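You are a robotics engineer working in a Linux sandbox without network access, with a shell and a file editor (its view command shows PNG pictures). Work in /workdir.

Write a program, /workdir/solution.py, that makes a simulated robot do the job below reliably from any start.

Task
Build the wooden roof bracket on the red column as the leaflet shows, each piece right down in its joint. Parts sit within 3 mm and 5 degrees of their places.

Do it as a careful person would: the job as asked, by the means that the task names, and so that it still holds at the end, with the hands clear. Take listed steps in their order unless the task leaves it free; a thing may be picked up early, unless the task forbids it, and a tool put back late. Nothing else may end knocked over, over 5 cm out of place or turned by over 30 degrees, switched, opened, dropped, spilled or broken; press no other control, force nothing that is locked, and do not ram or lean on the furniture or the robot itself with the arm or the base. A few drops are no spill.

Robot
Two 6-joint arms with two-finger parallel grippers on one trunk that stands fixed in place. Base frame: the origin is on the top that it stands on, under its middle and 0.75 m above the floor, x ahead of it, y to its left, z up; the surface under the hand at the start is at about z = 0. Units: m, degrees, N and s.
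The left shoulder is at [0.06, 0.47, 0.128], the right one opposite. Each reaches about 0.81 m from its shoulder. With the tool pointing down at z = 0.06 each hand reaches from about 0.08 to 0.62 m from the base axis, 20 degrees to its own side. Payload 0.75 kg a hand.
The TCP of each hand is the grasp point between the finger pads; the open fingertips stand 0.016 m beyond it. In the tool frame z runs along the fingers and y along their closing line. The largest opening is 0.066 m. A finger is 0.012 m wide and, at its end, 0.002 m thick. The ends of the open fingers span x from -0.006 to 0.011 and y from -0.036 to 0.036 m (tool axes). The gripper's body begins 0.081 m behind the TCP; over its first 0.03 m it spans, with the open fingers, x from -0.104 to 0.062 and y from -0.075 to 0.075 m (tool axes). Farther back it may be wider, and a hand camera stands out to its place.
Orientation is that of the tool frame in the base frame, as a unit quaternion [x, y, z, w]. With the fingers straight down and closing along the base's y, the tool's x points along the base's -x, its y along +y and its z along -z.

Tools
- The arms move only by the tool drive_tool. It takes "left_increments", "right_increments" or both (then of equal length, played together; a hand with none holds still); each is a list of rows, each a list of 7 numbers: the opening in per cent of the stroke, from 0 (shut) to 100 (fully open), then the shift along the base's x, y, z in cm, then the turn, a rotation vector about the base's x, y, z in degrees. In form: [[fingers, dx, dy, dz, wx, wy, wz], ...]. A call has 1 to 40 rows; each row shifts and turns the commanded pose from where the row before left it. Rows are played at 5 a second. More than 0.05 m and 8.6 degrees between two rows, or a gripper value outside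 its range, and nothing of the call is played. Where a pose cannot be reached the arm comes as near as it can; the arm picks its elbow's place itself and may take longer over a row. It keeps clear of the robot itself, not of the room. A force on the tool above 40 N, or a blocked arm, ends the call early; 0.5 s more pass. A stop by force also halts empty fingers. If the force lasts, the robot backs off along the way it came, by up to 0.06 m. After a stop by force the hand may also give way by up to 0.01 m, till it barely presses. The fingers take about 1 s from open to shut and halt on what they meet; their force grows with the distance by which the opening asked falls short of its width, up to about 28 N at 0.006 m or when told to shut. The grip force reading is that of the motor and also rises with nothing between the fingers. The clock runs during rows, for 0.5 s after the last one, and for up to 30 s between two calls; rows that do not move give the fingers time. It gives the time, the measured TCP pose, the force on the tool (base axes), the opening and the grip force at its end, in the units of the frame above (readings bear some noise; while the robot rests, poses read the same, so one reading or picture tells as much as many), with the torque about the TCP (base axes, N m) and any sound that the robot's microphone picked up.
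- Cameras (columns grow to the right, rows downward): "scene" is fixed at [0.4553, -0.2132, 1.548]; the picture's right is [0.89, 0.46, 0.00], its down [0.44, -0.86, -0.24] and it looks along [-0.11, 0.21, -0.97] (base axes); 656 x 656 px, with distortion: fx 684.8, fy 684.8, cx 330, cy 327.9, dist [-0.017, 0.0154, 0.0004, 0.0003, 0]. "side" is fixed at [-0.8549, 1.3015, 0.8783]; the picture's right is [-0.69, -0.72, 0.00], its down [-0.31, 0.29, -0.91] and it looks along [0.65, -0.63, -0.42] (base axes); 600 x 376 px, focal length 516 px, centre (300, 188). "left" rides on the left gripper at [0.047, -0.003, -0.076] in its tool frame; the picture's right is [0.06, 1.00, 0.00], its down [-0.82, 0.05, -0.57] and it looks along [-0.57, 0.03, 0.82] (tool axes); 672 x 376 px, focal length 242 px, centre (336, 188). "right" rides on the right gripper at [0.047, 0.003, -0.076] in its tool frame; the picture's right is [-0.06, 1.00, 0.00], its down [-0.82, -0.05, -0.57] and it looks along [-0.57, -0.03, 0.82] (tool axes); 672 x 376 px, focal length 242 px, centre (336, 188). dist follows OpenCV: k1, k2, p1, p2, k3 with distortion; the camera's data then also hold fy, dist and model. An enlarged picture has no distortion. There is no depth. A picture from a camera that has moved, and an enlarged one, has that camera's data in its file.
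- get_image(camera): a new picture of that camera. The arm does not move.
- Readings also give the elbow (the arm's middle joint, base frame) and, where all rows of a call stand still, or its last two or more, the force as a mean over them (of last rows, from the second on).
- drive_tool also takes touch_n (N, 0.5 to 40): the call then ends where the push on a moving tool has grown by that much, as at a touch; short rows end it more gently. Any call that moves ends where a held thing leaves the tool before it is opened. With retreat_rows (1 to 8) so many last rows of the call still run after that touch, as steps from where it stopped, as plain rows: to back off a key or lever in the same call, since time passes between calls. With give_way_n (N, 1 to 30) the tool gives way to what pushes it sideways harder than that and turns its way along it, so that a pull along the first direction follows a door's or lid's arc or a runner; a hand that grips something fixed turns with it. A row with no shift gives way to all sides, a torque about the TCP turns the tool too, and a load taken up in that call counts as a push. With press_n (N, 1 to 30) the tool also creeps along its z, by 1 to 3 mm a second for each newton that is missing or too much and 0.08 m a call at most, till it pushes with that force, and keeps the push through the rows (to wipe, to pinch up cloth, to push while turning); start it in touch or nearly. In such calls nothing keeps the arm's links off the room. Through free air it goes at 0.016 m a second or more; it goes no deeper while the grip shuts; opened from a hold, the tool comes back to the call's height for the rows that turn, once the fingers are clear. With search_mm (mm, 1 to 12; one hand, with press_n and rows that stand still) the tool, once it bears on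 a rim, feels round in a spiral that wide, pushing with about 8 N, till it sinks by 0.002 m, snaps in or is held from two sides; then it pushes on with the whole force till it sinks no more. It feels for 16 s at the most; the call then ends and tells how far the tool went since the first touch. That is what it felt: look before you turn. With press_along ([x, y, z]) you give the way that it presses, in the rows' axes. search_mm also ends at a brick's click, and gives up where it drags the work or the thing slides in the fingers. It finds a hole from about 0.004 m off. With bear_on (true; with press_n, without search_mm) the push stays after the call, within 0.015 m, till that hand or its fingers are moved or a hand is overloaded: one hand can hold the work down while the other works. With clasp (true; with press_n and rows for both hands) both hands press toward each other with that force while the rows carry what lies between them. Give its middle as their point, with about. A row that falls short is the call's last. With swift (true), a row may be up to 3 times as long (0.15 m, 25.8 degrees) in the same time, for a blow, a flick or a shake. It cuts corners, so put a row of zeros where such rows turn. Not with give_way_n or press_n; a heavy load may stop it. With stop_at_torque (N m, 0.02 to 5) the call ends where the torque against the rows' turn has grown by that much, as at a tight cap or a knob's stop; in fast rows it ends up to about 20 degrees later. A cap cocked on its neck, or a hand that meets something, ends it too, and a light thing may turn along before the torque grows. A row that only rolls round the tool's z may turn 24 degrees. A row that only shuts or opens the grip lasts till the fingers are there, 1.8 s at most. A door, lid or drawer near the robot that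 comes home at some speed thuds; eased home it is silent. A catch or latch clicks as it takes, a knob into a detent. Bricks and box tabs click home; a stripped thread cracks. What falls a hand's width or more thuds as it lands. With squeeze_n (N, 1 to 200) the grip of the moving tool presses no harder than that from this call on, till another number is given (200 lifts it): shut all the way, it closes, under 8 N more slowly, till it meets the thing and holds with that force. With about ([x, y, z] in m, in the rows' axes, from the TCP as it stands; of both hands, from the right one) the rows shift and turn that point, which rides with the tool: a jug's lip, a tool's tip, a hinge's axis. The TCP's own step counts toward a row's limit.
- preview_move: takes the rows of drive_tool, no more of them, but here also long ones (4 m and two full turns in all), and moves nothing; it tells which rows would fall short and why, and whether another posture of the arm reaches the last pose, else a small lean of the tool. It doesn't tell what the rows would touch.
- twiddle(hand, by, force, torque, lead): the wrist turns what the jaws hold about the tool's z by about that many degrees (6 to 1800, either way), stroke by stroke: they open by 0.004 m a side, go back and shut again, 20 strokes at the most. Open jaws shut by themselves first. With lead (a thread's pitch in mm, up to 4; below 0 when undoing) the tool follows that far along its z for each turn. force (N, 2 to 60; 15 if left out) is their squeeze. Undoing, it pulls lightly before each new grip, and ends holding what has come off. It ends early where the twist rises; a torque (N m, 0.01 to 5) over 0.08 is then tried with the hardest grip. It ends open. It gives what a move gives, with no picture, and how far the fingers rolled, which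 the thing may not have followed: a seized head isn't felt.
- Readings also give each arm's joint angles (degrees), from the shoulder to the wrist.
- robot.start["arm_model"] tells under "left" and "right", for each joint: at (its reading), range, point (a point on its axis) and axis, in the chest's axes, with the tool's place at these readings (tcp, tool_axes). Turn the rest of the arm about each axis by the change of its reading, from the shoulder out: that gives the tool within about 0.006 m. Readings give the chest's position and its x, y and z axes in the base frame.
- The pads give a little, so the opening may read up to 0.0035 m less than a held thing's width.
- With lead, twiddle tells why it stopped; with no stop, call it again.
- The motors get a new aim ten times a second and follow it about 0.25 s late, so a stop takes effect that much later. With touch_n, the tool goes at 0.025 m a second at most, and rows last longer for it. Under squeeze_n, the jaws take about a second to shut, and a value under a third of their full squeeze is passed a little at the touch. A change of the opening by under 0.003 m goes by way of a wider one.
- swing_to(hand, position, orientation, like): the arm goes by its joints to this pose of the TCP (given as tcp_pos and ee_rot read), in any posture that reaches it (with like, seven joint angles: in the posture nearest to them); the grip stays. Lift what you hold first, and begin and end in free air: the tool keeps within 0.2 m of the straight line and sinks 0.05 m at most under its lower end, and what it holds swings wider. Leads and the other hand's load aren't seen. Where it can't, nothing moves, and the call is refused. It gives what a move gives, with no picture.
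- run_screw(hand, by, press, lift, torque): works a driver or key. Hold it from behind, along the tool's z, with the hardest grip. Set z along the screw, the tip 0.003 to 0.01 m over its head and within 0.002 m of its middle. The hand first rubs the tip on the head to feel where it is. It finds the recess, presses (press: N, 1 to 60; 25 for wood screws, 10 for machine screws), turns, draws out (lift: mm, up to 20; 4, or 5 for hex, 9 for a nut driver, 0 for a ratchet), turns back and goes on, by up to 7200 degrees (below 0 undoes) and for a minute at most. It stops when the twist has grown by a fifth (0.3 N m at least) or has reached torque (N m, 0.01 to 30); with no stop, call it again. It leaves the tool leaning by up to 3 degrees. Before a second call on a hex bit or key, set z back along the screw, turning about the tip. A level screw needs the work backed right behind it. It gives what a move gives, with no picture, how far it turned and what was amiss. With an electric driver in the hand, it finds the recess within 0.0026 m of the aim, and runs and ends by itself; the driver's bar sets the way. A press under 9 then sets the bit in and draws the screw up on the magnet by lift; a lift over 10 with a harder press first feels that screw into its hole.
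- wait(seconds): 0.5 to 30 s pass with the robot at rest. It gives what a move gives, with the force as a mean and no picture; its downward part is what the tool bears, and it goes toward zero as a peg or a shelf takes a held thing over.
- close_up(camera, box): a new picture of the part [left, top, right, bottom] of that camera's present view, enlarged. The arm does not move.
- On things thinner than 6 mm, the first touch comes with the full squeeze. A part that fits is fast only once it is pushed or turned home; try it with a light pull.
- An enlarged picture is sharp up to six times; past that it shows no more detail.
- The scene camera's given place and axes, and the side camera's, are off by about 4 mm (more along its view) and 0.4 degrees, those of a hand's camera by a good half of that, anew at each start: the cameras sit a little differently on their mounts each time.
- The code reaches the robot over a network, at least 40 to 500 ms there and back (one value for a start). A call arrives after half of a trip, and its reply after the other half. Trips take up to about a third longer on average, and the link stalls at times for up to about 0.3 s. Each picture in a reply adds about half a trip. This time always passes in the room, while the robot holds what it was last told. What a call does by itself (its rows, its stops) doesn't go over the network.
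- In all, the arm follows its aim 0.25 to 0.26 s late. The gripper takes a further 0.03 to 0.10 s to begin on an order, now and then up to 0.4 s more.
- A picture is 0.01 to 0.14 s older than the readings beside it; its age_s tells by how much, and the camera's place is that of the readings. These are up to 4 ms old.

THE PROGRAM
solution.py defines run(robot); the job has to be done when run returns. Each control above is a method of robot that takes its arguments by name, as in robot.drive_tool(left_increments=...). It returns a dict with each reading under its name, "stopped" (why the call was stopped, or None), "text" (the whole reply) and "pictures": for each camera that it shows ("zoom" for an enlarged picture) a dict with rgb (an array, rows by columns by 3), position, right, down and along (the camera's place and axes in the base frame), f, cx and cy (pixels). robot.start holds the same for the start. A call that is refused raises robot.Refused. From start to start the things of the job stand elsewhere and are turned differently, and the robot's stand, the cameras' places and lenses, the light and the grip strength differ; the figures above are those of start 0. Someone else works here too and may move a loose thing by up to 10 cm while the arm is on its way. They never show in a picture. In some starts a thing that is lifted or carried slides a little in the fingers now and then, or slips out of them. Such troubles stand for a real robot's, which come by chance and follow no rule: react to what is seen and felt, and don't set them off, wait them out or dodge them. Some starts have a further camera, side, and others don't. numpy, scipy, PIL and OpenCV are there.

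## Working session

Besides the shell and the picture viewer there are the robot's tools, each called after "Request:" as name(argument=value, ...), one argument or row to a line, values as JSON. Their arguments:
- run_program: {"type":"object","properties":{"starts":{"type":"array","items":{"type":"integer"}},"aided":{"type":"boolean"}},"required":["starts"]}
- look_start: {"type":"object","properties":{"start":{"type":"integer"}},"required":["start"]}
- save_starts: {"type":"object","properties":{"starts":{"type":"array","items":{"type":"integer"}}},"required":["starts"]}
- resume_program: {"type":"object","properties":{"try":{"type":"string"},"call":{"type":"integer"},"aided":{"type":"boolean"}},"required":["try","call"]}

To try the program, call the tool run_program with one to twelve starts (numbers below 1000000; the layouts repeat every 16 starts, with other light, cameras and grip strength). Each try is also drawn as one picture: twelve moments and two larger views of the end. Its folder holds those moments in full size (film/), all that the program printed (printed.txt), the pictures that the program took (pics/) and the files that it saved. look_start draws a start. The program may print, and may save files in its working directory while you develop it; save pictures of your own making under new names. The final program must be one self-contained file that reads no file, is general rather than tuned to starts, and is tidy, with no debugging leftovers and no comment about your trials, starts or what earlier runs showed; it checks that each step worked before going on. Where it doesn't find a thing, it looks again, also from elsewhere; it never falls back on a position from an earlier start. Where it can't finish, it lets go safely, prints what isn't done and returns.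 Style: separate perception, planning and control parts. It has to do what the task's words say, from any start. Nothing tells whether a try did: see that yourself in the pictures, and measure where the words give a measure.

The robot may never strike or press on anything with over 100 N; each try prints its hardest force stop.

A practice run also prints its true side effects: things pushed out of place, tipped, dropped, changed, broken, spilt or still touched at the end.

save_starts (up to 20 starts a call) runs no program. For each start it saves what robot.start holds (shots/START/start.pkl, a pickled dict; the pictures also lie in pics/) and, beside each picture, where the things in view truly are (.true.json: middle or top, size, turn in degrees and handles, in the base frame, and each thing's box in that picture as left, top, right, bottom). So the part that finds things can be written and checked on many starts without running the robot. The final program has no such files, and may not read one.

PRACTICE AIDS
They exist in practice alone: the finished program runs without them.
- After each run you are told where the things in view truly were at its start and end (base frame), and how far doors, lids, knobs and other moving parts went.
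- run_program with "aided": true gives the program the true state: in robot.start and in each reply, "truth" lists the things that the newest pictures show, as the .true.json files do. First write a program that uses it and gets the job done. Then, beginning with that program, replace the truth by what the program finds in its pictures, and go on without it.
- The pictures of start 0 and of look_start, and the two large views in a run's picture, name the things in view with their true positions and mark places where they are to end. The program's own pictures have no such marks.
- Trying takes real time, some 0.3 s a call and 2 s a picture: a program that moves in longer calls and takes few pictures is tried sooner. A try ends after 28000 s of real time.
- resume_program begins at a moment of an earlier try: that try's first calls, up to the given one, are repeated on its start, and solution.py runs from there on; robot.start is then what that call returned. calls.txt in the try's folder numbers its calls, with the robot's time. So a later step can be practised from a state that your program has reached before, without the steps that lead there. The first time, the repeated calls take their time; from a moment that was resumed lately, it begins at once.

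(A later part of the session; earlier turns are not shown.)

```bash
cd /workdir; cat src/a_geometry.py src/b_parts.py src/c_model.py
```

```text
"""Builds the wooden roof bracket on the red column.

Parts of this file:
  geometry    rigid motions, and solid models of the pieces and of the hand
  perception  finds the pieces in pictures and fits their models to the edges seen there
  planning    chooses arm, grasp, viewpoint and path, clear of everything known
  control     moves the arms, makes up for their friction, and works through the leaflet

Lengths are in metres and angles in radians, unless a name or a comment says otherwise.
"""
import itertools
from collections import Counter
from contextlib import suppress
from dataclasses import dataclass
from functools import cached_property

import cv2
import numpy as np
from scipy.linalg import block_diag
from scipy.spatial import ConvexHull
from scipy.spatial.transform import Rotation

# =============================================================================================
# Geometry
# =============================================================================================

MM = 0.001
DEG = np.pi / 180
UP = np.array([0.0, 0.0, 1.0])
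norm = np.linalg.norm


def rot_x(angle):
    c, s = np.cos(angle), np.sin(angle)
    return np.array([[1, 0, 0], [0, c, -s], [0, s, c]])


def rot_y(angle):
    c, s = np.cos(angle), np.sin(angle)
    return np.array([[c, 0, s], [0, 1, 0], [-s, 0, c]])


def rot_z(angle):
    c, s = np.cos(angle), np.sin(angle)
    return np.array([[c, -s, 0], [s, c, 0], [0, 0, 1]])


def to_matrix(turn):
    return cv2.Rodrigues(np.asarray(turn, float))[0]


def to_turn(matrix):
    return Rotation.from_matrix(matrix).as_rotvec()


def pose(place=(0, 0, 0), axes=None):
    result = np.eye(4)
    result[:3, 3] = place
    if axes is not None:
        result[:3, :3] = axes
    return result


def inverse(frame):
    return pose(-frame[:3, :3].T @ frame[:3, 3], frame[:3, :3].T)


def apply(frame, points):
    return np.asarray(points) @ frame[:3, :3].T + frame[:3, 3]


def shifted(frame, shift):
    return pose(frame[:3, 3] + shift, frame[:3, :3])


def nudged(frame, step):
    """The frame after a shift step[:3] and a turn step[3:], both in its own axes."""
    return frame @ pose(step[:3], to_matrix(step[3:]))


def step_between(first, second):
    """The step for which nudged(first, step) is second."""
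    between = inverse(first) @ second
    return np.r_[between[:3, 3], to_turn(between[:3, :3])]


def yaw_of(frame):
    return np.arctan2(frame[1, 0], frame[0, 0])


def tilt_of(frame):
    return np.arccos(np.clip(frame[2, 2], -1, 1))


def wrap(angle, period=2 * np.pi):
    return (angle + period / 2) % period - period / 2


def unit(vectors):
    return vectors / np.maximum(norm(vectors, axis=-1, keepdims=True), 1e-12)


NEUTRAL, WOOD, GREEN, BLUE, RED, STONE, BLACK = range(7)


class Solid:
    """A union of convex lumps, each of one colour, with points sampled along its edges."""

    def __init__(self, lumps, spacing=0.7 * MM):
        self.lumps = [np.asarray(corners, float) for corners, _ in lumps]
        self.colours = np.array([colour for _, colour in lumps])
        hulls = [ConvexHull(corners) for corners in self.lumps]
        planes = [np.unique(np.round(hull.equations, 7), axis=0) for hull in hulls]
        self.planes = np.tile([0.0, 0.0, 0.0, -1.0], (len(planes), max(map(len, planes)), 1))
        for padded, own in zip(self.planes, planes):
            padded[:len(own)] = own
        self.corners = np.vstack(self.lumps)
        self.low, self.high = self.corners.min(0), self.corners.max(0)
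        self.middle = (self.low + self.high) / 2
        self.radius = norm(self.corners - self.middle, axis=1).max()
        self.spacing = spacing
        if spacing:
            self._sample_edges(hulls)

    def gap(self, points):
        """About how far each point is outside the solid; negative inside."""
        return (self.planes[..., :3] @ points.T + self.planes[..., 3:]).max(1).min(0)

    def cast(self, origin, rays):
        """For each ray: how many of its lengths lie before the solid, and the colour met."""
        rate = self.planes[..., :3] @ rays.T
        height = self.planes @ np.r_[origin, 1]
        crossing = -height[..., None] / np.where(np.abs(rate) < 1e-12, 1e-12, rate)
        enter = np.where(rate <= -1e-12, crossing, 0.0).max(1)
        leave = np.where(rate > -1e-12, crossing, np.inf).min(1)
        depth = np.where(enter < leave, enter, np.inf)
        return depth.min(0), self.colours[depth.argmin(0)]

    @cached_property
    def skin(self):
        """Points all over the surface, the closer together the thinner the lump."""
        points = []
        for corners in self.lumps:
            hull = ConvexHull(corners)
            spacing = np.clip(hull.volume ** (1 / 3) / 3.5, 3.5 * MM, 16 * MM)
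            dense = [corners]
            for triangle in corners[hull.simplices]:
                count = int(2 * norm(triangle - np.roll(triangle, 1, axis=0), axis=1).max() / spacing) + 1
                shares = [(i, j, count - i - j) for i in range(count + 1) for j in range(count + 1 - i)]
                dense.append(np.array(shares) / count @ triangle)
            dense = np.vstack(dense)
            points += [corners, dense[np.unique(np.round(dense / spacing), axis=0, return_index=True)[1]]]
        return np.vstack(points)

    def _sample_edges(self, hulls):
        rows = []
        for hull, colour in zip(hulls, self.colours):
            for facet, neighbours in enumerate(hull.neighbors):
                for corner, other in enumerate(neighbours):
                    faces = hull.equations[[facet, other], :3]
                    if other < facet or faces[0] @ faces[1] > 0.9999:
                        continue
                    start, end = hull.points[np.delete(hull.simplices[facet], corner)]
                    count = max(1, int(norm(end - start) / self.spacing))
                    points = start + np.outer((np.arange(count) + 0.5) / count, end - start)
                    common = np.r_[unit(end - start), faces.ravel(), colour, len(rows)]
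                    rows.append(np.c_[points, np.tile(common, (count, 1)), np.arange(count)])
        rows = np.vstack(rows)
        points, first, second = rows[:, :3], rows[:, 6:9], rows[:, 9:12]
        cosine = np.sum(first * second, axis=1, keepdims=True)
        outside = np.ones(len(rows), bool)
        for this, that in ((first, second), (second, first)):
            over_face = points + 2e-5 * this - 2e-4 * unit(that - cosine * this)
            past_edge = points - 1e-5 * this + 2e-4 * unit(that - cosine * this)
            outside &= (self.gap(over_face) > 0) & (self.gap(past_edge) > 0)
        rows = rows[outside]
        self.points, self.tangents = rows[:, :3], rows[:, 3:6]
        self.faces = rows[:, 6:12].reshape(-1, 2, 3)
        self.edge_colours, self.edge_ids, self.edge_ranks = rows[:, 12:].astype(int).T


class Body:
    """A frame, perhaps carried by another and perhaps with a shape."""

    def __init__(self, local, solid=None, carrier=None):
        self.local, self.solid, self.carrier = local.copy(), solid, carrier

    @property
    def world(self):
        return self.local if self.carrier is None else self.carrier.world @ self.local

    @property
    def middle(self):
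        return apply(self.world, self.solid.middle)

    def chain(self):
        return [self] + (self.carrier.chain() if self.carrier else [])

    def hand_to(self, carrier):
        """Changes the carrier and keeps the pose."""
        self.local = self.world if carrier is None else inverse(carrier.world) @ self.world
        self.carrier = carrier


def snapshot(bodies):
    """A function that puts these bodies back to where they are now."""
    kept = {body: body.local.copy() for body in bodies}

    def restore():
        for body, local in kept.items():
            body.local = local.copy()
    return restore


def square(side, z, x=0.0):
    return [(x + i * side / 2, j * side / 2, z) for i in (-1, 1) for j in (-1, 1)]


def ring(radius, z, count=32):
    angles = np.arange(count) * 2 * np.pi / count
    return [(radius * np.cos(angle), radius * np.sin(angle), z) for angle in angles]


def box(xs, ys, zs):
    return list(itertools.product(xs, ys, zs))


def solid_from_mm(lumps, **options):
    return Solid([(np.array(corners) * MM, colour) for corners, colour in lumps], **options)
from a_geometry import *

# ---------------------------------------------------------------------------------------------
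# The pieces, in millimetres: origin in the middle of the underside, x along the slot or the bar
# ---------------------------------------------------------------------------------------------

HALF_SLOT, CHAMFER = 8.4, 1.35


def peg(side, low, high, x=0.0):
    return square(side, low, x) + square(side, high - 1.25, x) + square(side - 2.5, high, x), WOOD


def small_block():
    lumps = [(square(21, 0) + square(28, 8) + square(28, 12), WOOD)]
    for y in (-1, 1):
        lumps.append((box((-14, 14), (y * HALF_SLOT, y * 14), (12, 20 - CHAMFER))
                      + box((-14, 14), (y * (HALF_SLOT + CHAMFER), y * 14), [20]), WOOD))
    return solid_from_mm(lumps)


def large_block():
    lumps = [(square(42, 0) + square(56, 14) + square(56, 21), WOOD)]
    wide, narrow = np.array([HALF_SLOT, 28]), np.array([HALF_SLOT + CHAMFER, 28])
    for x, y in itertools.product((-1, 1), repeat=2):
        lumps.append((box(x * wide, y * wide, (21, 33 - CHAMFER)) + box(x * narrow, y * narrow, [33]), WOOD))
    return solid_from_mm(lumps)


def bar(colour, half, pegs):
    """A green bar is notched from above, a blue one from below."""
    if pegs:
        profile = [(half - 26, 0), (half - 15, 2), (half - 6, 6.5), (half, 13), (half, 22)]
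    else:
        profile = [(half - 12, 0), (half, 9), (half, 14), (half - 8, 22)]
    if colour == GREEN:
        profile += [(HALF_SLOT, 0), (HALF_SLOT, 22 - CHAMFER), (HALF_SLOT + CHAMFER, 22)]
    else:
        profile += [(HALF_SLOT + CHAMFER, 0), (HALF_SLOT, CHAMFER), (HALF_SLOT, 22)]
    sides = (-7.95, 7.95)
    lumps = [([(end * x, y, z) for x, z in profile for y in sides], colour) for end in (-1, 1)]
    lumps.append((box((-HALF_SLOT, HALF_SLOT), sides, (0, 11) if colour == GREEN else (11, 22)), colour))
    return solid_from_mm(lumps + [peg(8, 22, 28, end * (half - 11)) for end in (-1, 1) if pegs])


def column():
    return solid_from_mm([(square(128.6, 0) + square(128.6, 19.3), STONE),
                          (ring(35.3, 19.3) + ring(35.3, 26) + ring(24, 31.7), STONE),
                          (ring(22, 32) + ring(22, 79.2) + ring(19.45, 85), RED), peg(16, 85, 94)])


@dataclass(eq=False)
class Kind:
    name: str
    solid: Solid
    colour: int
    symmetry: int        # in how many turns about its z it looks the same
    toppled: tuple = ()  # the turns that lay it on its other faces
    grips: tuple = ()    # where the pads may go: x and z (mm), the hand's heading (degrees), and a cost

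    @property
    def width(self):
        return 2 * self.solid.high[1]

    @property
    def is_bar(self):
        return self.solid.high[0] > 2 * self.width

    def alike(self, frame):
        """The poses in which it looks as it does in this one."""
        return [frame @ pose(axes=rot_z(2 * np.pi * turn / self.symmetry)) for turn in range(self.symmetry)]

    def rests(self, toppled):
        """Its poses on a surface at z = 0, with its middle over the origin."""
        turns = (np.eye(3),) + (self.toppled if toppled else ())
        return [pose(np.r_[-(turn @ self.solid.middle)[:2], -(self.solid.corners @ turn[2]).min()], turn)
                for turn in turns]


class Piece(Body):
    def __init__(self, kind, local):
        super().__init__(local, kind.solid)
        self.kind = kind

    def resting(self):
        """Its pose, made level if it is nearly upright on the table or in a tray."""
        if tilt_of(self.world) > 4 * DEG or self.world[2, 3] > 12 * MM:
            return self.world
        return pose(np.r_[self.world[:2, 3], np.clip(self.world[2, 3], 0, 4 * MM)], rot_z(yaw_of(self.world)))


ROLLED = (rot_x(90 * DEG), rot_x(180 * DEG))
COLUMN = Kind('column', column(), RED, 4)
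LARGE = Kind('large block', large_block(), WOOD, 4, ROLLED + (rot_x(63.4 * DEG),), [(0, 16, 0, 0.0)])
SMALL = Kind('small block', small_block(), WOOD, 2, ROLLED + (rot_x(66.4 * DEG), rot_y(90 * DEG), rot_y(66.4 * DEG)),
             [(0, 13.5, 0, 0.0), (0, 11.5, 90, 1.5)])
BARS = [[Kind(name.format(word), bar(colour, half, pegs), colour, 2, ROLLED,
              [(end * x, 12, 0, x / 120 + 0.4 * (end > 0)) for x in spots for end in (-1, 1)])
         for word, colour in (('green', GREEN), ('blue', BLUE))]
        for name, half, pegs, spots in (('short {} arm', 62, True, (43,)), ('long {} arm', 100, True, (23, 80)),
                                        ('{} beam', 122, False, (28, 55)))]

# The leaflet is an A3 sheet that leans back; its origin is in the middle of its lower edge.
SHEET = np.array([(0, 210, 0), (0, -210, 0), (148, -210, 257), (148, 210, 257)]) * MM
LEAFLET = Solid([(np.vstack([SHEET, SHEET[:2] + [185 * MM, 0, 0]]), NEUTRAL)], spacing=None)


# ---------------------------------------------------------------------------------------------
# The robot, in millimetres; the hand in the tool's axes, a finger with its origin on its pad
# ---------------------------------------------------------------------------------------------

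def finger_tip(side):
    return box((-1.3, 8.6), (0, side * 1.7), [15.2]) + box((-11.8, 14.6), (side * 2.8, side * 15), [-14.8])


def finger(side):
    root = box((-11.8, 14.6), (0, side * 15), [-14.8]) + box((-23, 28), (0, side * 22), (-40, -54))
    return [(finger_tip(side), BLACK), (root, BLACK), (box((-19, 21), (0, side * 22), (-54, -80)), BLACK)]


def hulk(*lumps):
    """A solid that is only to be kept clear of."""
    return solid_from_mm([(corners, BLACK) for corners in lumps], spacing=None)


STROKE = 66 * MM
PAD = np.array([3, 0, 8]) * MM  # the point between the pads that bears on a piece
FINGERS = {side: solid_from_mm(finger(side), spacing=None) for side in (-1, 1)}
PALM = hulk(box((-28, 28), (-75, 75), (-79, -108)), box((20, 63), (-13, 13), (-70, -100)),
            box((-107, -92), (-25, 25), (-98, -128)) + box((-74, -25), (-25, 25), (-112, -146)),
            box((-38, 38), (-36, 36), (-108, -245)))
LINK = hulk(box((-35, 35), (-40, 40), (-30, 310)))
ARM_BASE = hulk(ring(105, 0, 8) + ring(105, 25, 8), ring(72, 0, 8) + ring(72, 150, 8))
ARM_BASE_ROOM = hulk(ring(112, 0, 16) + ring(112, 40, 16) + ring(76, 95, 16), ring(76, 0, 16) + ring(76, 150, 16))
POLE = hulk(ring(45, 0, 8) + ring(36, 70, 8), ring(20, 50, 8) + [(x - 160, y, z) for x, y, z in ring(20, 610, 8)])
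# What lies beyond the work area is not known, so the hands stay above it, and on this side of the leaflet's back.
OUTSKIRTS = hulk(box((-300, 800), (-1300, -620), (0, 150)), box((-300, 800), (850, 1300), (0, 150)),
                 box((430, 800), (-1300, -580), (0, 280)))
WALL = hulk(box((0, 200), (-1300, 1300), (0, 900)))
from b_parts import *

# =============================================================================================
# Model: what is known of the arms and of the work
# =============================================================================================

SIDES = ('left', 'right')
WAIST, SHOULDER = 0, 1
MIRRORED = (True, False, False, True, False, True)  # the joints that the left arm counts the other way round

# Maps of the table have one cell for each point of AREA.
AREA_LOW, AREA_HIGH = np.array([-0.06, -0.62]), np.array([0.74, 0.82])
CELL = 2 * MM
AREA = np.stack(np.meshgrid(*(np.arange(a, b, CELL) for a, b in zip(AREA_LOW, AREA_HIGH)), indexing='ij'), axis=-1)


def to_cells(points):
    return (np.asarray(points)[..., :2] - AREA_LOW) / CELL


def tool_pose(place, heading, lean=0.0):
    """The fingers point down, leaning towards the heading, with the camera behind them."""
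    return pose(place, rot_z(heading) @ rot_y(np.pi - lean))


class Kinematics:
    """Six joints: waist, shoulder, elbow, forearm roll, wrist pitch and wrist roll."""

    def __init__(self, start, side):
        model = start['arm_model'][side]
        shoulder, elbow, wrist = np.array(model['point'])[[1, 3, 5]]
        self.shoulder = shoulder + start['chest position']
        self.lengths = norm([elbow - shoulder, wrist - elbow, model['tcp'] - wrist], axis=1)
        outward = np.cross(model['axis'][1], UP)
        self.crank = np.arctan2((elbow - shoulder) @ outward, (elbow - shoulder) @ UP) - model['at'][1] * DEG
        self.limits = np.delete(model['range'], 2, axis=0) * DEG + [5 * DEG, -5 * DEG]
        self.limits[2, 0] = self.crank + 15 * DEG
        self.limits[4, 0] = 12 * DEG

    def frames(self, joints):
        """The frames of upper arm, forearm and tool, each with z along it."""
        waist = rot_z(joints[0])
        upper = pose(self.shoulder, waist @ rot_y(joints[1] + self.crank))
        fore = pose(self.shoulder + upper[:3, 2] * self.lengths[0], waist @ rot_y(joints[1] + joints[2]))
        axes = fore[:3, :3] @ rot_z(joints[3]) @ rot_y(joints[4]) @ rot_z(joints[5])
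        return upper, fore, pose(fore[:3, 3] + fore[:3, 2] * self.lengths[1] + axes[:, 2] * self.lengths[2], axes)

    def tool(self, joints):
        return self.frames(joints)[2]

    def joints(self, tool):
        """The joint angles that come nearest to this pose of the tool."""
        upper, fore, hand = self.lengths
        wrist = tool[:3, 3] - tool[:3, 2] * hand - self.shoulder
        span = np.clip(norm(wrist), 0.05, upper + fore - 1e-6)
        waist, line = np.arctan2(wrist[1], wrist[0]), np.arctan2(norm(wrist[:2]), wrist[2])
        first = line - np.arccos((upper ** 2 + span ** 2 - fore ** 2) / (2 * upper * span))
        second = line + np.arccos((fore ** 2 + span ** 2 - upper ** 2) / (2 * fore * span))
        rest = (rot_z(waist) @ rot_y(second)).T @ tool[:3, :3]
        return np.array([waist, first - self.crank, second - first + self.crank, np.arctan2(rest[1, 2], rest[0, 2]),
                         np.arccos(np.clip(rest[2, 2], -1, 1)), np.arctan2(rest[2, 1], -rest[2, 0])])

    def leeway(self, joints):
        """How far the joints are from their limits, and the wrist from the waist's axis; negative out of reach."""
        radius = self.lengths[:2] @ np.sin([joints[1] + self.crank, joints[1] + joints[2]])
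        return min((joints - self.limits[:, 0]).min(), (self.limits[:, 1] - joints).min(), 4 * (radius - 0.11))

    def jacobian(self, joints, point):
        """Shift of a point on the tool, and the tool's turn, for each joint (base axes)."""
        upper, fore, tool = self.frames(joints)
        wrist = tool[:3, 3] - tool[:3, 2] * self.lengths[2]
        axes = np.array([UP, upper[:3, 1], upper[:3, 1], fore[:3, 2],
                         fore[:3, :3] @ rot_z(joints[3])[:, 1], tool[:3, 2]])
        pivots = np.array([self.shoulder, self.shoulder, fore[:3, 3], wrist, wrist, wrist])
        return np.c_[np.cross(axes, point - pivots), axes].T


def camera_pose(data):
    axes = np.column_stack([data['right'], data['down'], data['along']])
    return pose(data['position'], Rotation.from_matrix(axes).as_matrix())


class Hand:
    """One arm. Its tool truly is off the readings by a drift and a twist, which the looks find."""

    def __init__(self, start, side):
        self.side, self.kinematics = side, Kinematics(start, side)
        self.outward = 1 if side == 'left' else -1
        self.drift, self.twist, self.sightings = np.zeros(3), np.zeros(3), []
        self.tool = Body(np.eye(4))
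        self.fingers = {sign: Body(np.eye(4), solid, self.tool) for sign, solid in FINGERS.items()}
        self.palm = Body(np.eye(4), PALM, self.tool)
        self.links = [Body(np.eye(4), LINK), Body(np.eye(4), LINK)]
        self.base = Body(pose(self.kinematics.shoulder * [1, 1, 0]), ARM_BASE)
        self.held = None
        self.failures = []  # postures in which something did not work
        self.read(start)
        axes = Rotation.from_matrix(np.transpose(start['arm_model'][side]['tool_axes'])).as_matrix()
        self.mount = inverse(pose(self.reading[:3, 3], axes)) @ camera_pose(start['pictures'][side])
        self.camera = Body(self.mount, carrier=self.tool)

    @property
    def bodies(self):
        return [*self.fingers.values(), self.palm, *self.links]

    def read(self, reply):
        self.opening = reply[self.side + '_grip_width']
        self.angles = np.delete(reply[self.side + '_joint angles'], 2) * DEG * np.where(MIRRORED, -self.outward, 1)
        for sign, body in self.fingers.items():
            body.local = pose((0, sign * self.opening / 2, 0))
        self.stand_at(pose(reply[self.side + '_tcp_pos'], Rotation.from_quat(reply[self.side + '_ee_rot']).as_matrix()))

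    def stand_at(self, reading):
        self.reading, self.joints = reading, self.kinematics.joints(reading)
        self.tool.local = self.corrected(reading)
        self.links[0].local, self.links[1].local, _ = self.kinematics.frames(self.joints)

    def corrected(self, reading):
        return pose(reading[:3, 3] + self.drift, reading[:3, :3] @ to_matrix(self.twist))

    def tool_at(self, joints):
        return self.corrected(self.kinematics.tool(joints))

    def joints_for(self, tool):
        return self.kinematics.joints(pose(tool[:3, 3] - self.drift, tool[:3, :3] @ to_matrix(-self.twist)))

    def note_sighting(self):
        """Takes drift and twist from the tool's fitted pose."""
        self.drift = self.tool.local[:3, 3] - self.reading[:3, 3]
        self.twist = to_turn(self.reading[:3, :3].T @ self.tool.local[:3, :3])
        self.sightings = [(joints, error) for joints, error in self.sightings if norm(joints - self.joints) > 0.15]
        self.sightings.append((self.joints, np.r_[self.drift, self.twist]))

    def excess(self):
        """The level motion that takes the tool back to within what an arm can be off its readings."""
        place = self.tool.local[:3, 3]
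        shift, yaw = (place - self.reading[:3, 3]) * [1, 1, 0], yaw_of(self.tool.local @ inverse(self.reading))
        shift *= max(0.0, 1 - 18 * MM / max(norm(shift), MM))
        return pose(place - shift, rot_z(np.clip(yaw, -6 * DEG, 6 * DEG) - yaw)) @ pose(-place)

    def recall(self, joints):
        """Takes drift and twist from the sightings in postures like this one."""
        postures, errors = map(np.array, zip(*self.sightings or [(joints, np.zeros(6))]))
        weights = 1 / (0.3 + norm((postures - joints) * [2, 2, 2, 1, 1, 0.5], axis=1)) ** 3
        self.drift, self.twist = np.split(np.average(errors, axis=0, weights=weights), 2)
        self.stand_at(self.reading)

    def take(self, piece):
        """The closing fingers have centred the piece and turned two of its faces flush with them."""
        piece.hand_to(self.tool)
        axes = piece.local[:3, :3]
        across = axes[:, np.abs(axes[1]).argmax()]
        turn = Rotation.align_vectors([[0, np.sign(across[1]), 0]], [across])[0].as_matrix()
        pivot = apply(piece.local, np.clip(apply(inverse(piece.local), PAD), piece.solid.low, piece.solid.high))
        piece.local = pose(pivot, turn) @ pose(-pivot) @ piece.local
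        piece.local[1, 3] -= apply(piece.local, piece.solid.middle)[1]
        self.held = piece

    def give_up(self):
        piece, self.held = self.held, None
        piece.hand_to(None)
        return piece


@dataclass(eq=False)
class Seat:
    """The place of one piece in the bracket."""
    kind: Kind
    nominal: np.ndarray          # its pose in the column's frame
    carrier: 'Seat' = None       # the seat that it moves with
    guides: tuple = ()           # the seats whose pieces it has to meet
    gates: tuple = ()            # how high above its place it enters a joint
    play: tuple = (0, 0, 0)      # how far it may stray: along, across and in yaw
    lead: float = 0.0            # how far along x it is best aimed off: a push there tips the bracket towards it
    piece: Piece = None

    @property
    def home(self):
        return inverse(self.carrier.nominal) @ self.nominal


def leaflet_seats():
    """The column's seat, then those of the pieces in the leaflet's order. Green lies along x."""
    column = Seat(COLUMN, np.eye(4))
    large = Seat(LARGE, pose(85 * MM * UP), column, (column,), (9 * MM,), (0.25 * MM, 0.25 * MM, 1.5 * DEG))
    seats, under, carriers = [column, large], (large,), (large, large)
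    for tier, kinds in enumerate(BARS):
        level, ears, play = (106 + 34 * tier) * MM, 8 * MM if tier else 12 * MM, (0.8 * MM, 0.35 * MM, 0.5 * DEG)
        green = Seat(kinds[0], pose(level * UP), carriers[0], under, (ears,), play)
        blue = Seat(kinds[1], pose(level * UP, rot_z(90 * DEG)), carriers[1], under + (green,) * len(under),
                    (22 * MM, max(ears, 11 * MM)), play)
        carriers = (green, blue)
        under = tuple(Seat(SMALL, arm.nominal @ pose((end * (arm.kind.solid.high[0] - 11 * MM), 0, 22 * MM)),
                           arm, (arm,), (6 * MM,), (0.25 * MM, 0.25 * MM, 2 * DEG), end * 0.4 * MM)
                      for arm in carriers for end in (-1, 1) if kinds is not BARS[-1])
        seats += carriers + under
    return seats


class Site:
    """The hands, the bracket as far as it stands, and the pieces that lie about."""

    def __init__(self, start):
        self.hands = [Hand(start, side) for side in SIDES]
        self.seats = leaflet_seats()
        self.loose = []
        self.leaflet = None
        self.located = False  # whether the column's place is known
        self.mishaps = 0  # once something has gone wrong, a piece may lie on its side
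        self.fixtures = [Body(np.eye(4), POLE)] + [hand.base for hand in self.hands]
        self.rough = np.ones(AREA.shape[:2], np.float32)  # 0 where the table was seen to be bare and even

    @property
    def column(self):
        return self.seats[0].piece

    @property
    def built(self):
        return [seat.piece for seat in self.seats if seat.piece]

    @property
    def held(self):
        return [hand.held for hand in self.hands if hand.held]

    @property
    def empty(self):
        return [seat for seat in self.seats if not seat.piece]

    @property
    def depth(self):
        """How far ahead the table is known to be open."""
        return apply(self.leaflet.world, LEAFLET.corners)[:, 0].max() + 15 * MM if self.leaflet else 0.66

    def seat_for(self, kind):
        """The next seat if it takes this kind, or else the last one that does."""
        return next(seat for seat in self.empty[:1] + self.empty[::-1] if seat.kind is kind)

    def target(self, seat):
        """Where a seat's piece belongs, given where its guides really are."""
        if not all(guide.piece for guide in seat.guides):
            return self.column.world @ seat.nominal
        marks = np.array(box(*[(-8 * MM, 8 * MM)] * 3))
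        ideal = np.vstack([apply(inverse(seat.nominal) @ guide.nominal, marks) for guide in seat.guides])
        real = np.vstack([apply(guide.piece.world, marks) for guide in seat.guides])
        axes = Rotation.align_vectors(real - real.mean(0), ideal - ideal.mean(0))[0].as_matrix()
        return pose(real.mean(0) - axes @ ideal.mean(0), axes)

    def vacate(self, seat):
        """Takes a piece out of the model of the bracket, with all that rests on it, and gives these pieces."""
        pieces = [piece for above in self.seats if above.piece and seat in above.guides for piece in self.vacate(above)]
        if seat.piece:
            seat.piece.hand_to(None)
            pieces.append(seat.piece)
            seat.piece = None
        return pieces

    def other(self, hand):
        return self.hands[1 - self.hands.index(hand)]

    def missing(self):
        """The kinds of the pieces that are still needed and whose places are not known."""
        needed = Counter(seat.kind for seat in self.seats if not (seat.piece if seat.carrier else self.located))
        return needed - Counter(piece.kind for piece in self.loose + self.held)

    def lacking(self):
        """The kind of thing, if any, that has to be found before the work can go on."""
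        kind = self.empty[0].kind if self.located else COLUMN
        return None if any(piece.kind is kind for piece in self.loose + self.held) else kind

    def workspace(self):
        """The cells of the table from which a hand could take a piece."""
        nearest = np.min([norm(AREA - hand.base.world[:2, 3], axis=2) for hand in self.hands], axis=0)
        inside = np.all((AREA > (0.0, -0.6)) & (AREA < (self.depth - 0.04, 0.76)), axis=2)
        return inside & (nearest > 0.12) & (nearest < 0.68) & (norm(AREA, axis=2) > 0.06)

    def screens(self):
        """What may hide the pieces."""
        return self.fixtures + [body for hand in self.hands for body in hand.bodies]
```

```bash
cd /workdir; cat src/d_tracker.py src/e_finder.py
```

```text
from c_model import *

# =============================================================================================
# Perception: pictures, and the fit of solid models to their edges
# =============================================================================================

# Each paint as log(red / green), log(blue / green), with the table's grey at zero.
PAINTS = [(NEUTRAL, 0.0, 0.0), (NEUTRAL, 0.01, -0.10), (NEUTRAL, -0.06, 0.14),
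          (WOOD, 0.15, -0.22), (GREEN, -0.30, -0.11), (BLUE, -0.26, 0.36), (RED, 0.48, 0.0)]


def tints(rgb):
    logs = np.log(cv2.GaussianBlur(rgb.astype(np.float32), (0, 0), 0.8) + 8)
    return np.dstack([logs[..., 0] - logs[..., 1], logs[..., 2] - logs[..., 1]])


class Picture:
    """A pinhole picture. Pixel i covers the coordinates from i to i + 1."""

    def __init__(self, data, grey=None):
        self.f, self.centre = data['f'], np.array([data['cx'], data['cy']])
        self.rgb = np.asarray(data['rgb'])
        self.size = np.array(self.rgb.shape[1::-1])
        self.camera = camera_pose(data)
        self.smooth = cv2.GaussianBlur(self.rgb.astype(np.float32), (0, 0), 0.7)
        self.tints = tints(self.rgb)
        self.grey = np.zeros(2) if grey is None else grey

    @cached_property
    def paints(self):
        """For each colour, how surely each pixel shows it, from 0 to 1."""
        tint = self.tints - self.grey.astype(np.float32)
        costs = np.array([(tint[..., 0] - a) ** 2 + (tint[..., 1] - b) ** 2 for _, a, b in PAINTS])
        odds = np.exp(np.maximum(costs.min(0) - costs, -0.2) / 0.009)
        odds /= odds.sum(0)
        return {colour: own for (colour, _, _), own in zip(PAINTS, odds) if colour != NEUTRAL}

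    def project(self, points, camera):
        """Pixels and depths of points, seen from the given pose of the camera."""
        local = apply(inverse(camera), points)
        depth = np.maximum(local[..., 2], 1e-4)
        return local[..., :2] / depth[..., None] * self.f + self.centre, depth

    def rays(self, pixels, camera):
        flat = (np.asarray(pixels, float) - self.centre) / self.f
        local = np.concatenate([flat, np.ones(flat.shape[:-1] + (1,))], axis=-1)
        return local @ camera[:3, :3].T

    def contains(self, pixels, margin=0):
        return np.all((pixels > margin) & (pixels < self.size - margin), axis=-1)


def sample(image, pixels):
    at = (pixels - 0.5).astype(np.float32)
    return cv2.remap(image, at[..., 0], at[..., 1], cv2.INTER_LINEAR, borderMode=cv2.BORDER_REPLICATE)


def first_hits(origin, rays, bodies):
    """For each ray: how many of its lengths lie before the first body, its colour, its index."""
    depth, colour = np.full(len(rays), np.inf), np.full(len(rays), NEUTRAL)
    which = np.full(len(rays), -1)
    directions = unit(rays)
    for index, body in enumerate(bodies):
        back = inverse(body.world)
        towards = body.middle - origin
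        near = np.nonzero(towards @ towards - (directions @ towards) ** 2 < body.solid.radius ** 2)[0]
        if len(near):
            hit, paint = body.solid.cast(apply(back, origin), rays[near] @ back[:3, :3].T)
            nearer = hit < depth[near]
            depth[near[nearer]], colour[near[nearer]], which[near[nearer]] = hit[nearer], paint[nearer], index
    return depth, colour, which


@dataclass
class View:
    """A picture, the body that is its camera, and bodies that only stand in the way."""
    picture: Picture
    camera: Body
    screens: list

    @property
    def origin(self):
        return self.camera.world[:3, 3]

    def project(self, points):
        return self.picture.project(points, self.camera.world)[0]

    def on_level(self, pixels, z):
        """The points at height z that these pixels show."""
        rays = self.picture.rays(pixels, self.camera.world)
        return self.origin + rays * ((z - self.origin[2]) / np.minimum(rays[..., 2:], -1e-3))

    def cover(self, body, others):
        """How much of the body should be in sight, and how much of that has its colour (0 to 1)."""
        corners = self.project(apply(body.world, body.solid.corners))
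        pixels = np.array(list(itertools.product(*np.linspace(corners.min(0), corners.max(0), 36).T)))
        rays = self.picture.rays(pixels, self.camera.world)
        depth, colour, _ = first_hits(self.origin, rays, [body])
        own = np.isfinite(depth) & (colour != STONE)
        pixels, rays, depth, colour = pixels[own], rays[own], depth[own], colour[own]
        seen = self.picture.contains(pixels) & (first_hits(self.origin, rays, others + self.screens)[0] > depth)
        agree = sum(sample(self.picture.paints[paint], pixels[None, seen & (colour == paint)]).sum()
                    for paint in np.unique(colour[seen]))
        return seen.sum() / max(1, len(seen)), agree / max(1, seen.sum())


class Outline:
    """Points on the edges that a camera should see of some bodies."""

    def __init__(self, view, bodies, stride):
        picture, camera = view.picture, view.camera.world
        origin = camera[:3, 3]
        columns = []
        for index, body in enumerate(bodies):
            solid, world = body.solid, body.world
            facing = np.einsum('nfk,nk->nf', solid.faces, unit(apply(inverse(world), origin) - solid.points))
            sharp = np.sum(solid.faces[:, 0] * solid.faces[:, 1], axis=1) < 0.85
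            rim = facing.min(1) <= 0
            points = apply(world, solid.points)
            pixels, depth = picture.project(points, camera)
            along = picture.project(points + solid.tangents @ world[:3, :3].T * solid.spacing, camera)[0] - pixels
            every = np.maximum(1, np.round(stride / np.maximum(norm(along, axis=1), 0.05))).astype(int)
            keep = (facing.max(1) > 0) & (rim | sharp) & (depth > 0.02) & picture.contains(pixels, 4)
            keep &= (solid.edge_ranks % every == np.minimum(every // 2, 2)) & (rim | (solid.edge_colours < STONE))
            normal = unit(along[keep, ::-1] * [1, -1])
            outward = solid.faces[keep].sum(1) @ world[:3, :3].T
            back_face = solid.faces[np.nonzero(keep)[0], facing[keep].argmin(1)] @ world[:3, :3].T
            outward = np.where(rim[keep, None], unit(outward) + 0.01 * back_face, outward)
            side = picture.project(points[keep] + 1e-4 * outward, camera)[0] - pixels[keep]
            normal *= np.where(np.sum(side * normal, axis=1) < 0, -1, 1)[:, None]
            columns.append((np.full(keep.sum(), index), solid.points[keep], points[keep], pixels[keep], normal,
                            rim[keep], solid.edge_colours[keep], solid.edge_ids[keep] + 1000 * index))
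        owner, local, points, pixels, normal, rim, colour, edge = map(np.concatenate, zip(*columns))
        rays = points - origin
        depth = first_hits(origin, rays, bodies + view.screens)[0]
        keep = (1 - depth) * norm(rays, axis=1) < 0.4 * MM
        behind = np.full(len(keep), -1)
        probe = keep & rim
        outer_rays = picture.rays(pixels[probe] + 2.0 * normal[probe], camera)
        behind[probe] = first_hits(origin, outer_rays, bodies)[1]
        self.bodies, self.owner, self.local = bodies, owner[keep], local[keep]
        self.normal, self.colour, self.edge = normal[keep], colour[keep], edge[keep]
        self.border = (rim & (behind != colour))[keep]

    def __len__(self):
        return len(self.owner)

    def points(self):
        worlds = np.array([body.world for body in self.bodies])[self.owner]
        return np.einsum('nij,nj->ni', worlds[:, :3, :3], self.local) + worlds[:, :3, 3]


def colour_steps(picture, outline, pixels, reach):
    """Offsets along the normals to where each edge's colour ends, and which were found."""
    width = 3 if reach < 10 else 5
    steps = np.arange(-reach - width, reach + width + 1.0)
    lines = pixels[:, None] + steps[None, :, None] * outline.normal[:, None]
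    profile = np.zeros(lines.shape[:2], np.float32)
    for colour in (WOOD, GREEN, BLUE, RED):
        own = outline.border & (outline.colour == colour)
        if own.any():
            profile[own] = sample(picture.paints[colour], lines[own])
    kernel = np.r_[np.ones(width), 0, -np.ones(width)][None] / width
    drop = cv2.filter2D(profile, -1, kernel)[:, width:-width]
    steps = steps[width:-width]
    best = np.argmax(drop * (1 - 0.4 * (steps / reach) ** 2), axis=1)
    return steps[best], drop[np.arange(len(best)), best] > 0.45


def contrast_steps(picture, outline, pixels, reach):
    """Offsets along the normals to the nearest clear edge in the picture, and which were found."""
    steps = np.arange(-reach - 1, reach + 1.01, 0.5)
    lines = pixels[:, None] + steps[None, :, None] * outline.normal[:, None]
    along = outline.normal[:, None, ::-1] * [1, -1]
    profile = sum(sample(picture.smooth, lines + side * along) for side in (-2, -1, 0, 1, 2)) / 5
    slope = norm(profile[:, 2:] - profile[:, :-2], axis=2)
    inner = slope[:, 1:-1]
    peaks = (inner >= slope[:, :-2]) & (inner > slope[:, 2:])
    steps = steps[2:-2]
    best = np.argmax(peaks * np.sqrt(inner) * np.exp(-0.5 * (steps / (0.7 * reach)) ** 2), axis=1)
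    rows = np.arange(len(best))
    before, peak, after = (slope[rows, best + i] for i in range(3))
    refined = steps[best] + 0.25 * (before - after) / np.minimum(before - 2 * peak + after, -1e-6)
    clear = peak > 1.2 + 0.012 * profile.mean((1, 2)) + 1.3 * slope.min(1)
    return refined, peaks[rows, best] & clear


# The stages of a fit: how many pixels to search, and whether by colour or by contrast.
COARSE = ((24, True), (24, True), (12, True), (6, True), (3, False), (2, False), (2, False))
MEDIUM = COARSE[2:]
FINE = ((5, True), (3, False), (2, False), (2, False))


class Fit:
    """Adjusts the poses of some bodies till their edges lie on those in the pictures."""

    def __init__(self):
        self.bodies, self.homes, self.stiffness = [], [], []
        self.views, self.expected, self.found = [], Counter(), Counter()

    def free(self, body, shift, turn, axes=np.eye(3), home=None):
        """Lets a body stray from its home by about so much, along and about the given axes."""
        own = body.world[:3, :3].T @ axes
        self.bodies.append(body)
        self.homes.append(body.local.copy() if home is None else home)
        self.stiffness += [own / np.broadcast_to(spread, 3) ** 2 @ own.T for spread in (shift, turn)]
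        return self

    def run(self, views, bodies, stages=MEDIUM):
        prior = block_diag(*self.stiffness)
        self.views = views
        for number, (reach, by_colour) in enumerate(stages if bodies else ()):
            if number == 0 or stages[number - 1] != stages[number]:
                outlines = [Outline(view, bodies, 8 if by_colour else 5) for view in views]
            terms = [self._measure(view, outline, reach, by_colour)
                     for view, outline in zip(views, outlines) if len(outline)]
            if not terms:
                break
            rows, offsets, weights, owner, expected = map(np.concatenate, zip(*terms))
            strayed = np.concatenate([step_between(home, body.local) for home, body in zip(self.homes, self.bodies)])
            step = np.zeros(len(strayed))
            for scale in np.geomspace(reach / 2, max(0.6, reach / 6), 4):
                trust = weights / (1 + ((offsets - rows @ step) / scale) ** 2) ** 2
                weight = prior + rows.T @ (rows * trust[:, None])
                step = np.linalg.solve(weight, rows.T @ (trust * offsets) - prior @ strayed)
            for body, own in zip(self.bodies, step.reshape(-1, 6)):
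                body.local = nudged(body.local, own)
            good = np.abs(offsets - rows @ step) < (2.5 if by_colour else 1.2)
            for index, body in enumerate(bodies):
                self.expected[body] = int(np.sum(expected == index))
                self.found[body] = int(np.sum(good & (owner == index)))
        return self

    def share(self, *bodies):
        """How much of these bodies' edges the pictures bear out, from 0 to 1."""
        return sum(self.found[body] for body in bodies) / (3 + sum(self.expected[body] for body in bodies))

    def _jacobian(self, points, gradients, body):
        """How gradients . points changes with the poses, for points that ride on the body."""
        rows = np.zeros((len(points), len(self.bodies), 6))
        for link in body.chain():
            if link in self.bodies:
                world = link.world
                gradient = gradients @ world[:3, :3]
                rows[:, self.bodies.index(link)] = np.c_[gradient, np.cross(apply(inverse(world), points), gradient)]
        return rows.reshape(len(points), 6 * len(self.bodies))

    def _measure(self, view, outline, reach, by_colour):
        picture, camera = view.picture, view.camera
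        points, world = outline.points(), camera.world
        pixels, depth = picture.project(points, world)
        offsets, found = (colour_steps if by_colour else contrast_steps)(picture, outline, pixels, reach)
        usable = outline.border & (outline.colour < STONE) if by_colour else np.ones(len(outline), bool)
        points, depth, normal, owner = points[found], depth[found], outline.normal[found], outline.owner[found]
        inward = -np.sum(normal * (pixels[found] - picture.centre), axis=1) / picture.f
        gradients = np.c_[normal, inward] @ world[:3, :3].T * (picture.f / depth)[:, None]
        rows = -self._jacobian(points, gradients, camera)
        for index in np.unique(owner):
            own = owner == index
            rows[own] += self._jacobian(points[own], gradients[own], outline.bodies[index])
        # The points of one edge share its errors, so that a long edge counts for little more than a short one.
        _, edge, count = np.unique(outline.edge[found], return_inverse=True, return_counts=True)
        slack = np.where(outline.colour[found] == STONE, 0.4, np.where(outline.border[found], 0.06, 0.12)) * MM
        shared = (slack * picture.f / depth) ** 2 + (1.0 if by_colour else 0.15) ** 2
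        weights = 1 / (0.4 ** 2 + shared * count[edge] / 2)
        return rows, offsets[found], weights, owner, outline.owner[usable]


def register(mover, views, bodies, reach):
    """Shifts a body, and all that it carries, to where the colours' borders best match the pictures."""
    steps = np.linspace(-reach, reach, 13)
    shifts = np.array(box(steps, steps, steps))
    scores = np.ones(len(shifts))
    for view in views:
        outline = Outline(view, bodies, 20)
        signs = np.array([(mover in body.chain()) - (mover in view.camera.chain()) for body in bodies])[outline.owner]
        for colour, paint in view.picture.paints.items():
            own = outline.border & (outline.colour == colour) & (signs != 0)
            if own.any():
                points = outline.points()[own] + shifts[:, None] * signs[own, None]
                pixels, depth = view.picture.project(points, view.camera.world)
                across = outline.normal[own] * (reach / 7 * view.picture.f / depth)[..., None]
                scores += np.sum(sample(paint, pixels - across) - sample(paint, pixels + across), axis=1)
    best = shifts[np.argmax(scores * (1 - 0.25 * np.sum(shifts ** 2, axis=1) / reach ** 2))]
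    mover.local = nudged(mover.local, np.r_[best @ mover.world[:3, :3], 0, 0, 0])
from d_tracker import *

# ---------------------------------------------------------------------------------------------
# Finding things without knowing where they are
# ---------------------------------------------------------------------------------------------

MID_LEVEL = 14 * MM


def stitched(tiles):
    """One picture's data from close-ups of the same camera."""
    f = min(tile['f'] for tile in tiles)
    corners = [(np.array([[0, 0], tile['rgb'].shape[1::-1]]) - [tile['cx'], tile['cy']]) * f / tile['f']
               for tile in tiles]
    low, high = np.floor(np.min(corners, axis=(0, 1))), np.ceil(np.max(corners, axis=(0, 1)))
    rgb = np.zeros((*(high - low).astype(int)[::-1], 3), np.uint8)
    for tile, corner in zip(tiles, corners):
        scale = f / tile['f']
        warp = np.c_[np.eye(2) * scale, corner[0] - low + (scale - 1) / 2]
        cv2.warpAffine(np.asarray(tile['rgb']), warp, rgb.shape[1::-1], rgb, cv2.INTER_LINEAR, cv2.BORDER_TRANSPARENT)
    return dict(tiles[0], rgb=rgb, f=f, cx=-low[0], cy=-low[1])


def table_grey(view):
    """The tint that the table has in this camera."""
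    points = np.dstack([AREA, np.zeros(AREA.shape[:2])])[30:270:2, 40:-40:2]
    pixels = view.project(points)
    inside = view.picture.contains(pixels)
    light, tint = sample(view.picture.smooth, pixels).mean(2)[inside], sample(view.picture.tints, pixels)[inside]
    return np.median(tint[light > 0.55 * np.percentile(light, 85)], axis=0)


def fill_hull(image, points, value):
    """Fills the convex hull of points, given as (column, row)."""
    fixed = np.round(np.clip(points, -2e4, 2e4) * 16).astype(np.int32)
    cv2.fillConvexPoly(image, cv2.convexHull(fixed), value, cv2.LINE_8, 4)


def grown(mask, cells):
    return cv2.dilate(mask.astype(np.uint8), np.ones((2 * cells + 1,) * 2, np.uint8)) > 0


def cut_off(corners, level):
    """The corners of what is below a level of a convex lump."""
    low, high = corners[corners[:, 2] <= level, None], corners[corners[:, 2] > level]
    crossings = low + (high - low) * (level - low[..., 2:]) / (high[:, 2:] - low[..., 2:])
    return np.vstack([low[:, 0], crossings.reshape(-1, 3)])


class Overhead:
    """A view redrawn as a map, cell by cell as in AREA, of what lies at about the given level."""

    def __init__(self, view, known, level=MID_LEVEL):
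        self.view, self.level = view, level
        points = np.dstack([AREA, np.full(AREA.shape[:2], level)])
        pixels = view.project(points)
        steep = norm(points - view.origin, axis=2) < 2 * (view.origin[2] - level)
        self.light = sample(view.picture.smooth, pixels).mean(2)
        self.open = view.picture.contains(pixels, 2) & steep & ~self.covered(known + view.screens)
        self.paints = {colour: sample(paint, pixels) * self.open for colour, paint in view.picture.paints.items()}
        table = np.percentile(self.light[self.open], 60) if self.open.any() else 0.0
        self.lit = self.open & (self.light > 0.3 * table)

    @property
    def coloured(self):
        return sum(self.paints.values()) > 0.5

    def shadow(self, points):
        """Where the points seem to lie on the map."""
        origin = self.view.origin
        return origin + (points - origin) * (origin[2] - self.level) / np.maximum(origin[2] - points[:, 2:], 0.01)

    def covered(self, bodies):
        mask = np.zeros(AREA.shape[:2], np.uint8)
        for body in bodies:
            for lump in body.solid.lumps:
                corners = cut_off(apply(body.world, lump), self.view.origin[2] - 0.02)
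                if len(corners):
                    fill_hull(mask, to_cells(self.shadow(corners))[:, ::-1], 1)
        return grown(mask, 1)

    def stamp(self, kind, frame, centre, half):
        """The silhouette of a piece, in a square of cells round a centre."""
        image = np.zeros((2 * half + 1, 2 * half + 1), np.float32)
        for lump in itertools.compress(kind.solid.lumps, kind.solid.colours == kind.colour):
            fill_hull(image, (self.shadow(apply(frame, lump))[:, 1::-1] - centre[1::-1]) / CELL + half, 1.0)
        return image

    def guesses(self, blob, kind, toppled):
        """For each way that the piece may lie: how well its best place explains the blob, and the piece there."""
        evidence = np.where(blob, self.paints[kind.colour], -1.0 * (self.lit & ~self.coloured)).astype(np.float32)
        cells = np.argwhere(blob)
        low, high = cells.min(0), cells.max(0) + 1
        centre = np.r_[AREA_LOW + cells.mean(0) * CELL, 0.0]
        half = int(1.6 * kind.solid.radius / CELL)
        room = half if kind.solid.high[2] > 50 * MM else 0
        patch = np.pad(evidence, half + room)[low[0]:high[0] + 2 * (half + room), low[1]:high[1] + 2 * (half + room)]
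        for number, rest in enumerate(kind.rests(toppled)):
            period = 2 * np.pi / (1 if number else kind.symmetry)
            for yaw in np.linspace(0, period, int(period * kind.solid.radius / (6 * MM)) + 1, endpoint=False):
                frame = pose(centre + 2 * MM * UP, rot_z(yaw)) @ rest
                stamp = self.stamp(kind, frame, centre, half)
                scores = cv2.matchTemplate(patch, stamp, cv2.TM_CCORR)
                best = np.array(np.unravel_index(scores.argmax(), scores.shape))
                shift = np.r_[AREA_LOW + (low + best - room) * CELL, 0.0] - centre
                yield scores.max() - 0.1 * stamp.sum(), Piece(kind, shifted(frame, shift))

    def ends_show(self, bar):
        """Whether the map shows that a bar does not go on beyond either end."""
        for end in (-1, 1):
            beyond = box(end * (bar.solid.high[0] + np.arange(6, 15, 2) * MM), (-3 * MM, 3 * MM), [bar.solid.middle[2]])
            cells = np.round(to_cells(self.shadow(apply(bar.world, beyond)))).astype(int)
            cells = tuple(np.clip(cells, 0, np.array(self.lit.shape) - 1).T)
            if np.mean(self.lit[cells] & (self.paints[bar.kind.colour][cells] < 0.5)) < 0.5:
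                return False
        return True

    def identify(self, blob, kinds, known, toppled, slack):
        """The piece that a blob shows, if its edges and its colour bear it out."""
        guesses = [guess for kind in kinds for guess in self.guesses(blob, kind, toppled)]
        top = max(score for score, _ in guesses)
        view = View(self.view.picture, self.view.camera, self.view.screens + known)
        best, best_share = None, 0.45
        for score, piece in guesses:
            if top > 0 and score > (0.7 if piece.kind.solid.radius < 50 * MM else 0.92) * top:
                fit = Fit().free(piece, (0.01, 0.01, slack * MM), (slack * DEG / 2, slack * DEG / 2, 10 * DEG))
                share = fit.run([view], [piece], FINE).share(piece)
                if share > best_share:
                    best, best_share = piece, share
        if best and np.prod(view.cover(best, [])) > 0.6 and (not best.kind.is_bar or self.ends_show(best)):
            return best
        return None

    def find(self, wanted, known, toppled=False, slack=1.0):
        """The pieces that lie in full sight, at most so many of each kind as are wanted.

        They are wiped off the map. Slack grows with the doubt about the camera's pose.
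        """
        found = []
        for colour, paint in self.paints.items():
            untried = paint > 0.5
            while kinds := [kind for kind in wanted - Counter(piece.kind for piece in found) if kind.colour == colour]:
                joined = cv2.morphologyEx(untried.astype(np.uint8), cv2.MORPH_CLOSE, np.ones((3, 3), np.uint8))
                labels = cv2.connectedComponents(joined)[1]
                sizes = np.bincount(labels[untried], minlength=1)
                if sizes.max() * CELL ** 2 < (20 * MM) ** 2:
                    break
                blob = untried & (labels == sizes.argmax())
                piece = self.identify(blob, kinds, known + found, toppled, slack)
                if piece:
                    found.append(piece)
                    blob = self.covered([piece])
                    for each in self.paints.values():
                        each[blob] = 0
                untried &= ~blob
        return found

    def hints(self, colours):
        """Where one of these colours shows in a patch that is not too large for a piece."""
        patches = sum(self.paints[colour] for colour in colours) > 0.5 if colours else np.zeros_like(self.open)
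        labels = cv2.connectedComponents(grown(patches, 2).astype(np.uint8))[1]
        return patches & (np.bincount(labels.ravel()) * CELL ** 2 < 0.015)[labels]

    def steps(self):
        """Where the brightness changes abruptly, as it does at a tray's rim."""
        light = np.log(self.light + 5)
        return cv2.morphologyEx(light, cv2.MORPH_GRADIENT, np.ones((3, 3), np.uint8)) > 0.17


def find_leaflet(view):
    """The leaflet: the outline of a leaning sheet that is lighter inside, with print on it."""
    light = np.log(view.picture.smooth.mean(2) + 5)
    pixel = norm(view.origin - [0.5, 0, 0.1]) / view.picture.f
    paper = cv2.GaussianBlur(light, (0, 0), 2 * MM / pixel)
    ink = cv2.GaussianBlur(np.minimum(np.abs(light - paper), 0.2), (0, 0), 12 * MM / pixel)
    shares = np.linspace(0.03, 0.97, 10)[:, None]
    rim = np.vstack([SHEET[i - 1] + shares * (SHEET[i] - SHEET[i - 1]) for i in range(4)])
    inward = np.repeat([unit(SHEET[(i + 1) % 4] - SHEET[i]) for i in range(4)], len(shares), axis=0)
    face = SHEET.mean(0) + 0.6 * (rim - SHEET.mean(0))

    def scores(places, yaw, width):
        def at(image, points):
            return sample(image, view.project(places[:, None] + points @ rot_z(yaw).T))
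        step = np.clip(at(paper, rim + width * inward) - at(paper, rim - width * inward), -0.1, 0.2)
        return step.mean(1) + 2 * at(ink, face).mean(1)

    best = np.array([0.55, 0.1, 0.0])
    for reach, step in (((0.2, 0.4, 30 * DEG), 8 * MM), ((0.012, 0.012, 3 * DEG), 2 * MM)):
        xs, ys = (np.arange(-extent, extent, step) for extent in reach[:2])
        places = np.array(box(best[0] + xs, best[1] + ys, [0.0]))
        yaws = best[2] + np.arange(-reach[2], reach[2], step / 0.25)
        table = np.array([scores(places, yaw, step + 2 * MM) for yaw in yaws])
        turn, place = np.unravel_index(table.argmax(), table.shape)
        best = np.r_[places[place, :2], yaws[turn]]
    return Body(pose((*best[:2], 0), rot_z(best[2])), LEAFLET)
```

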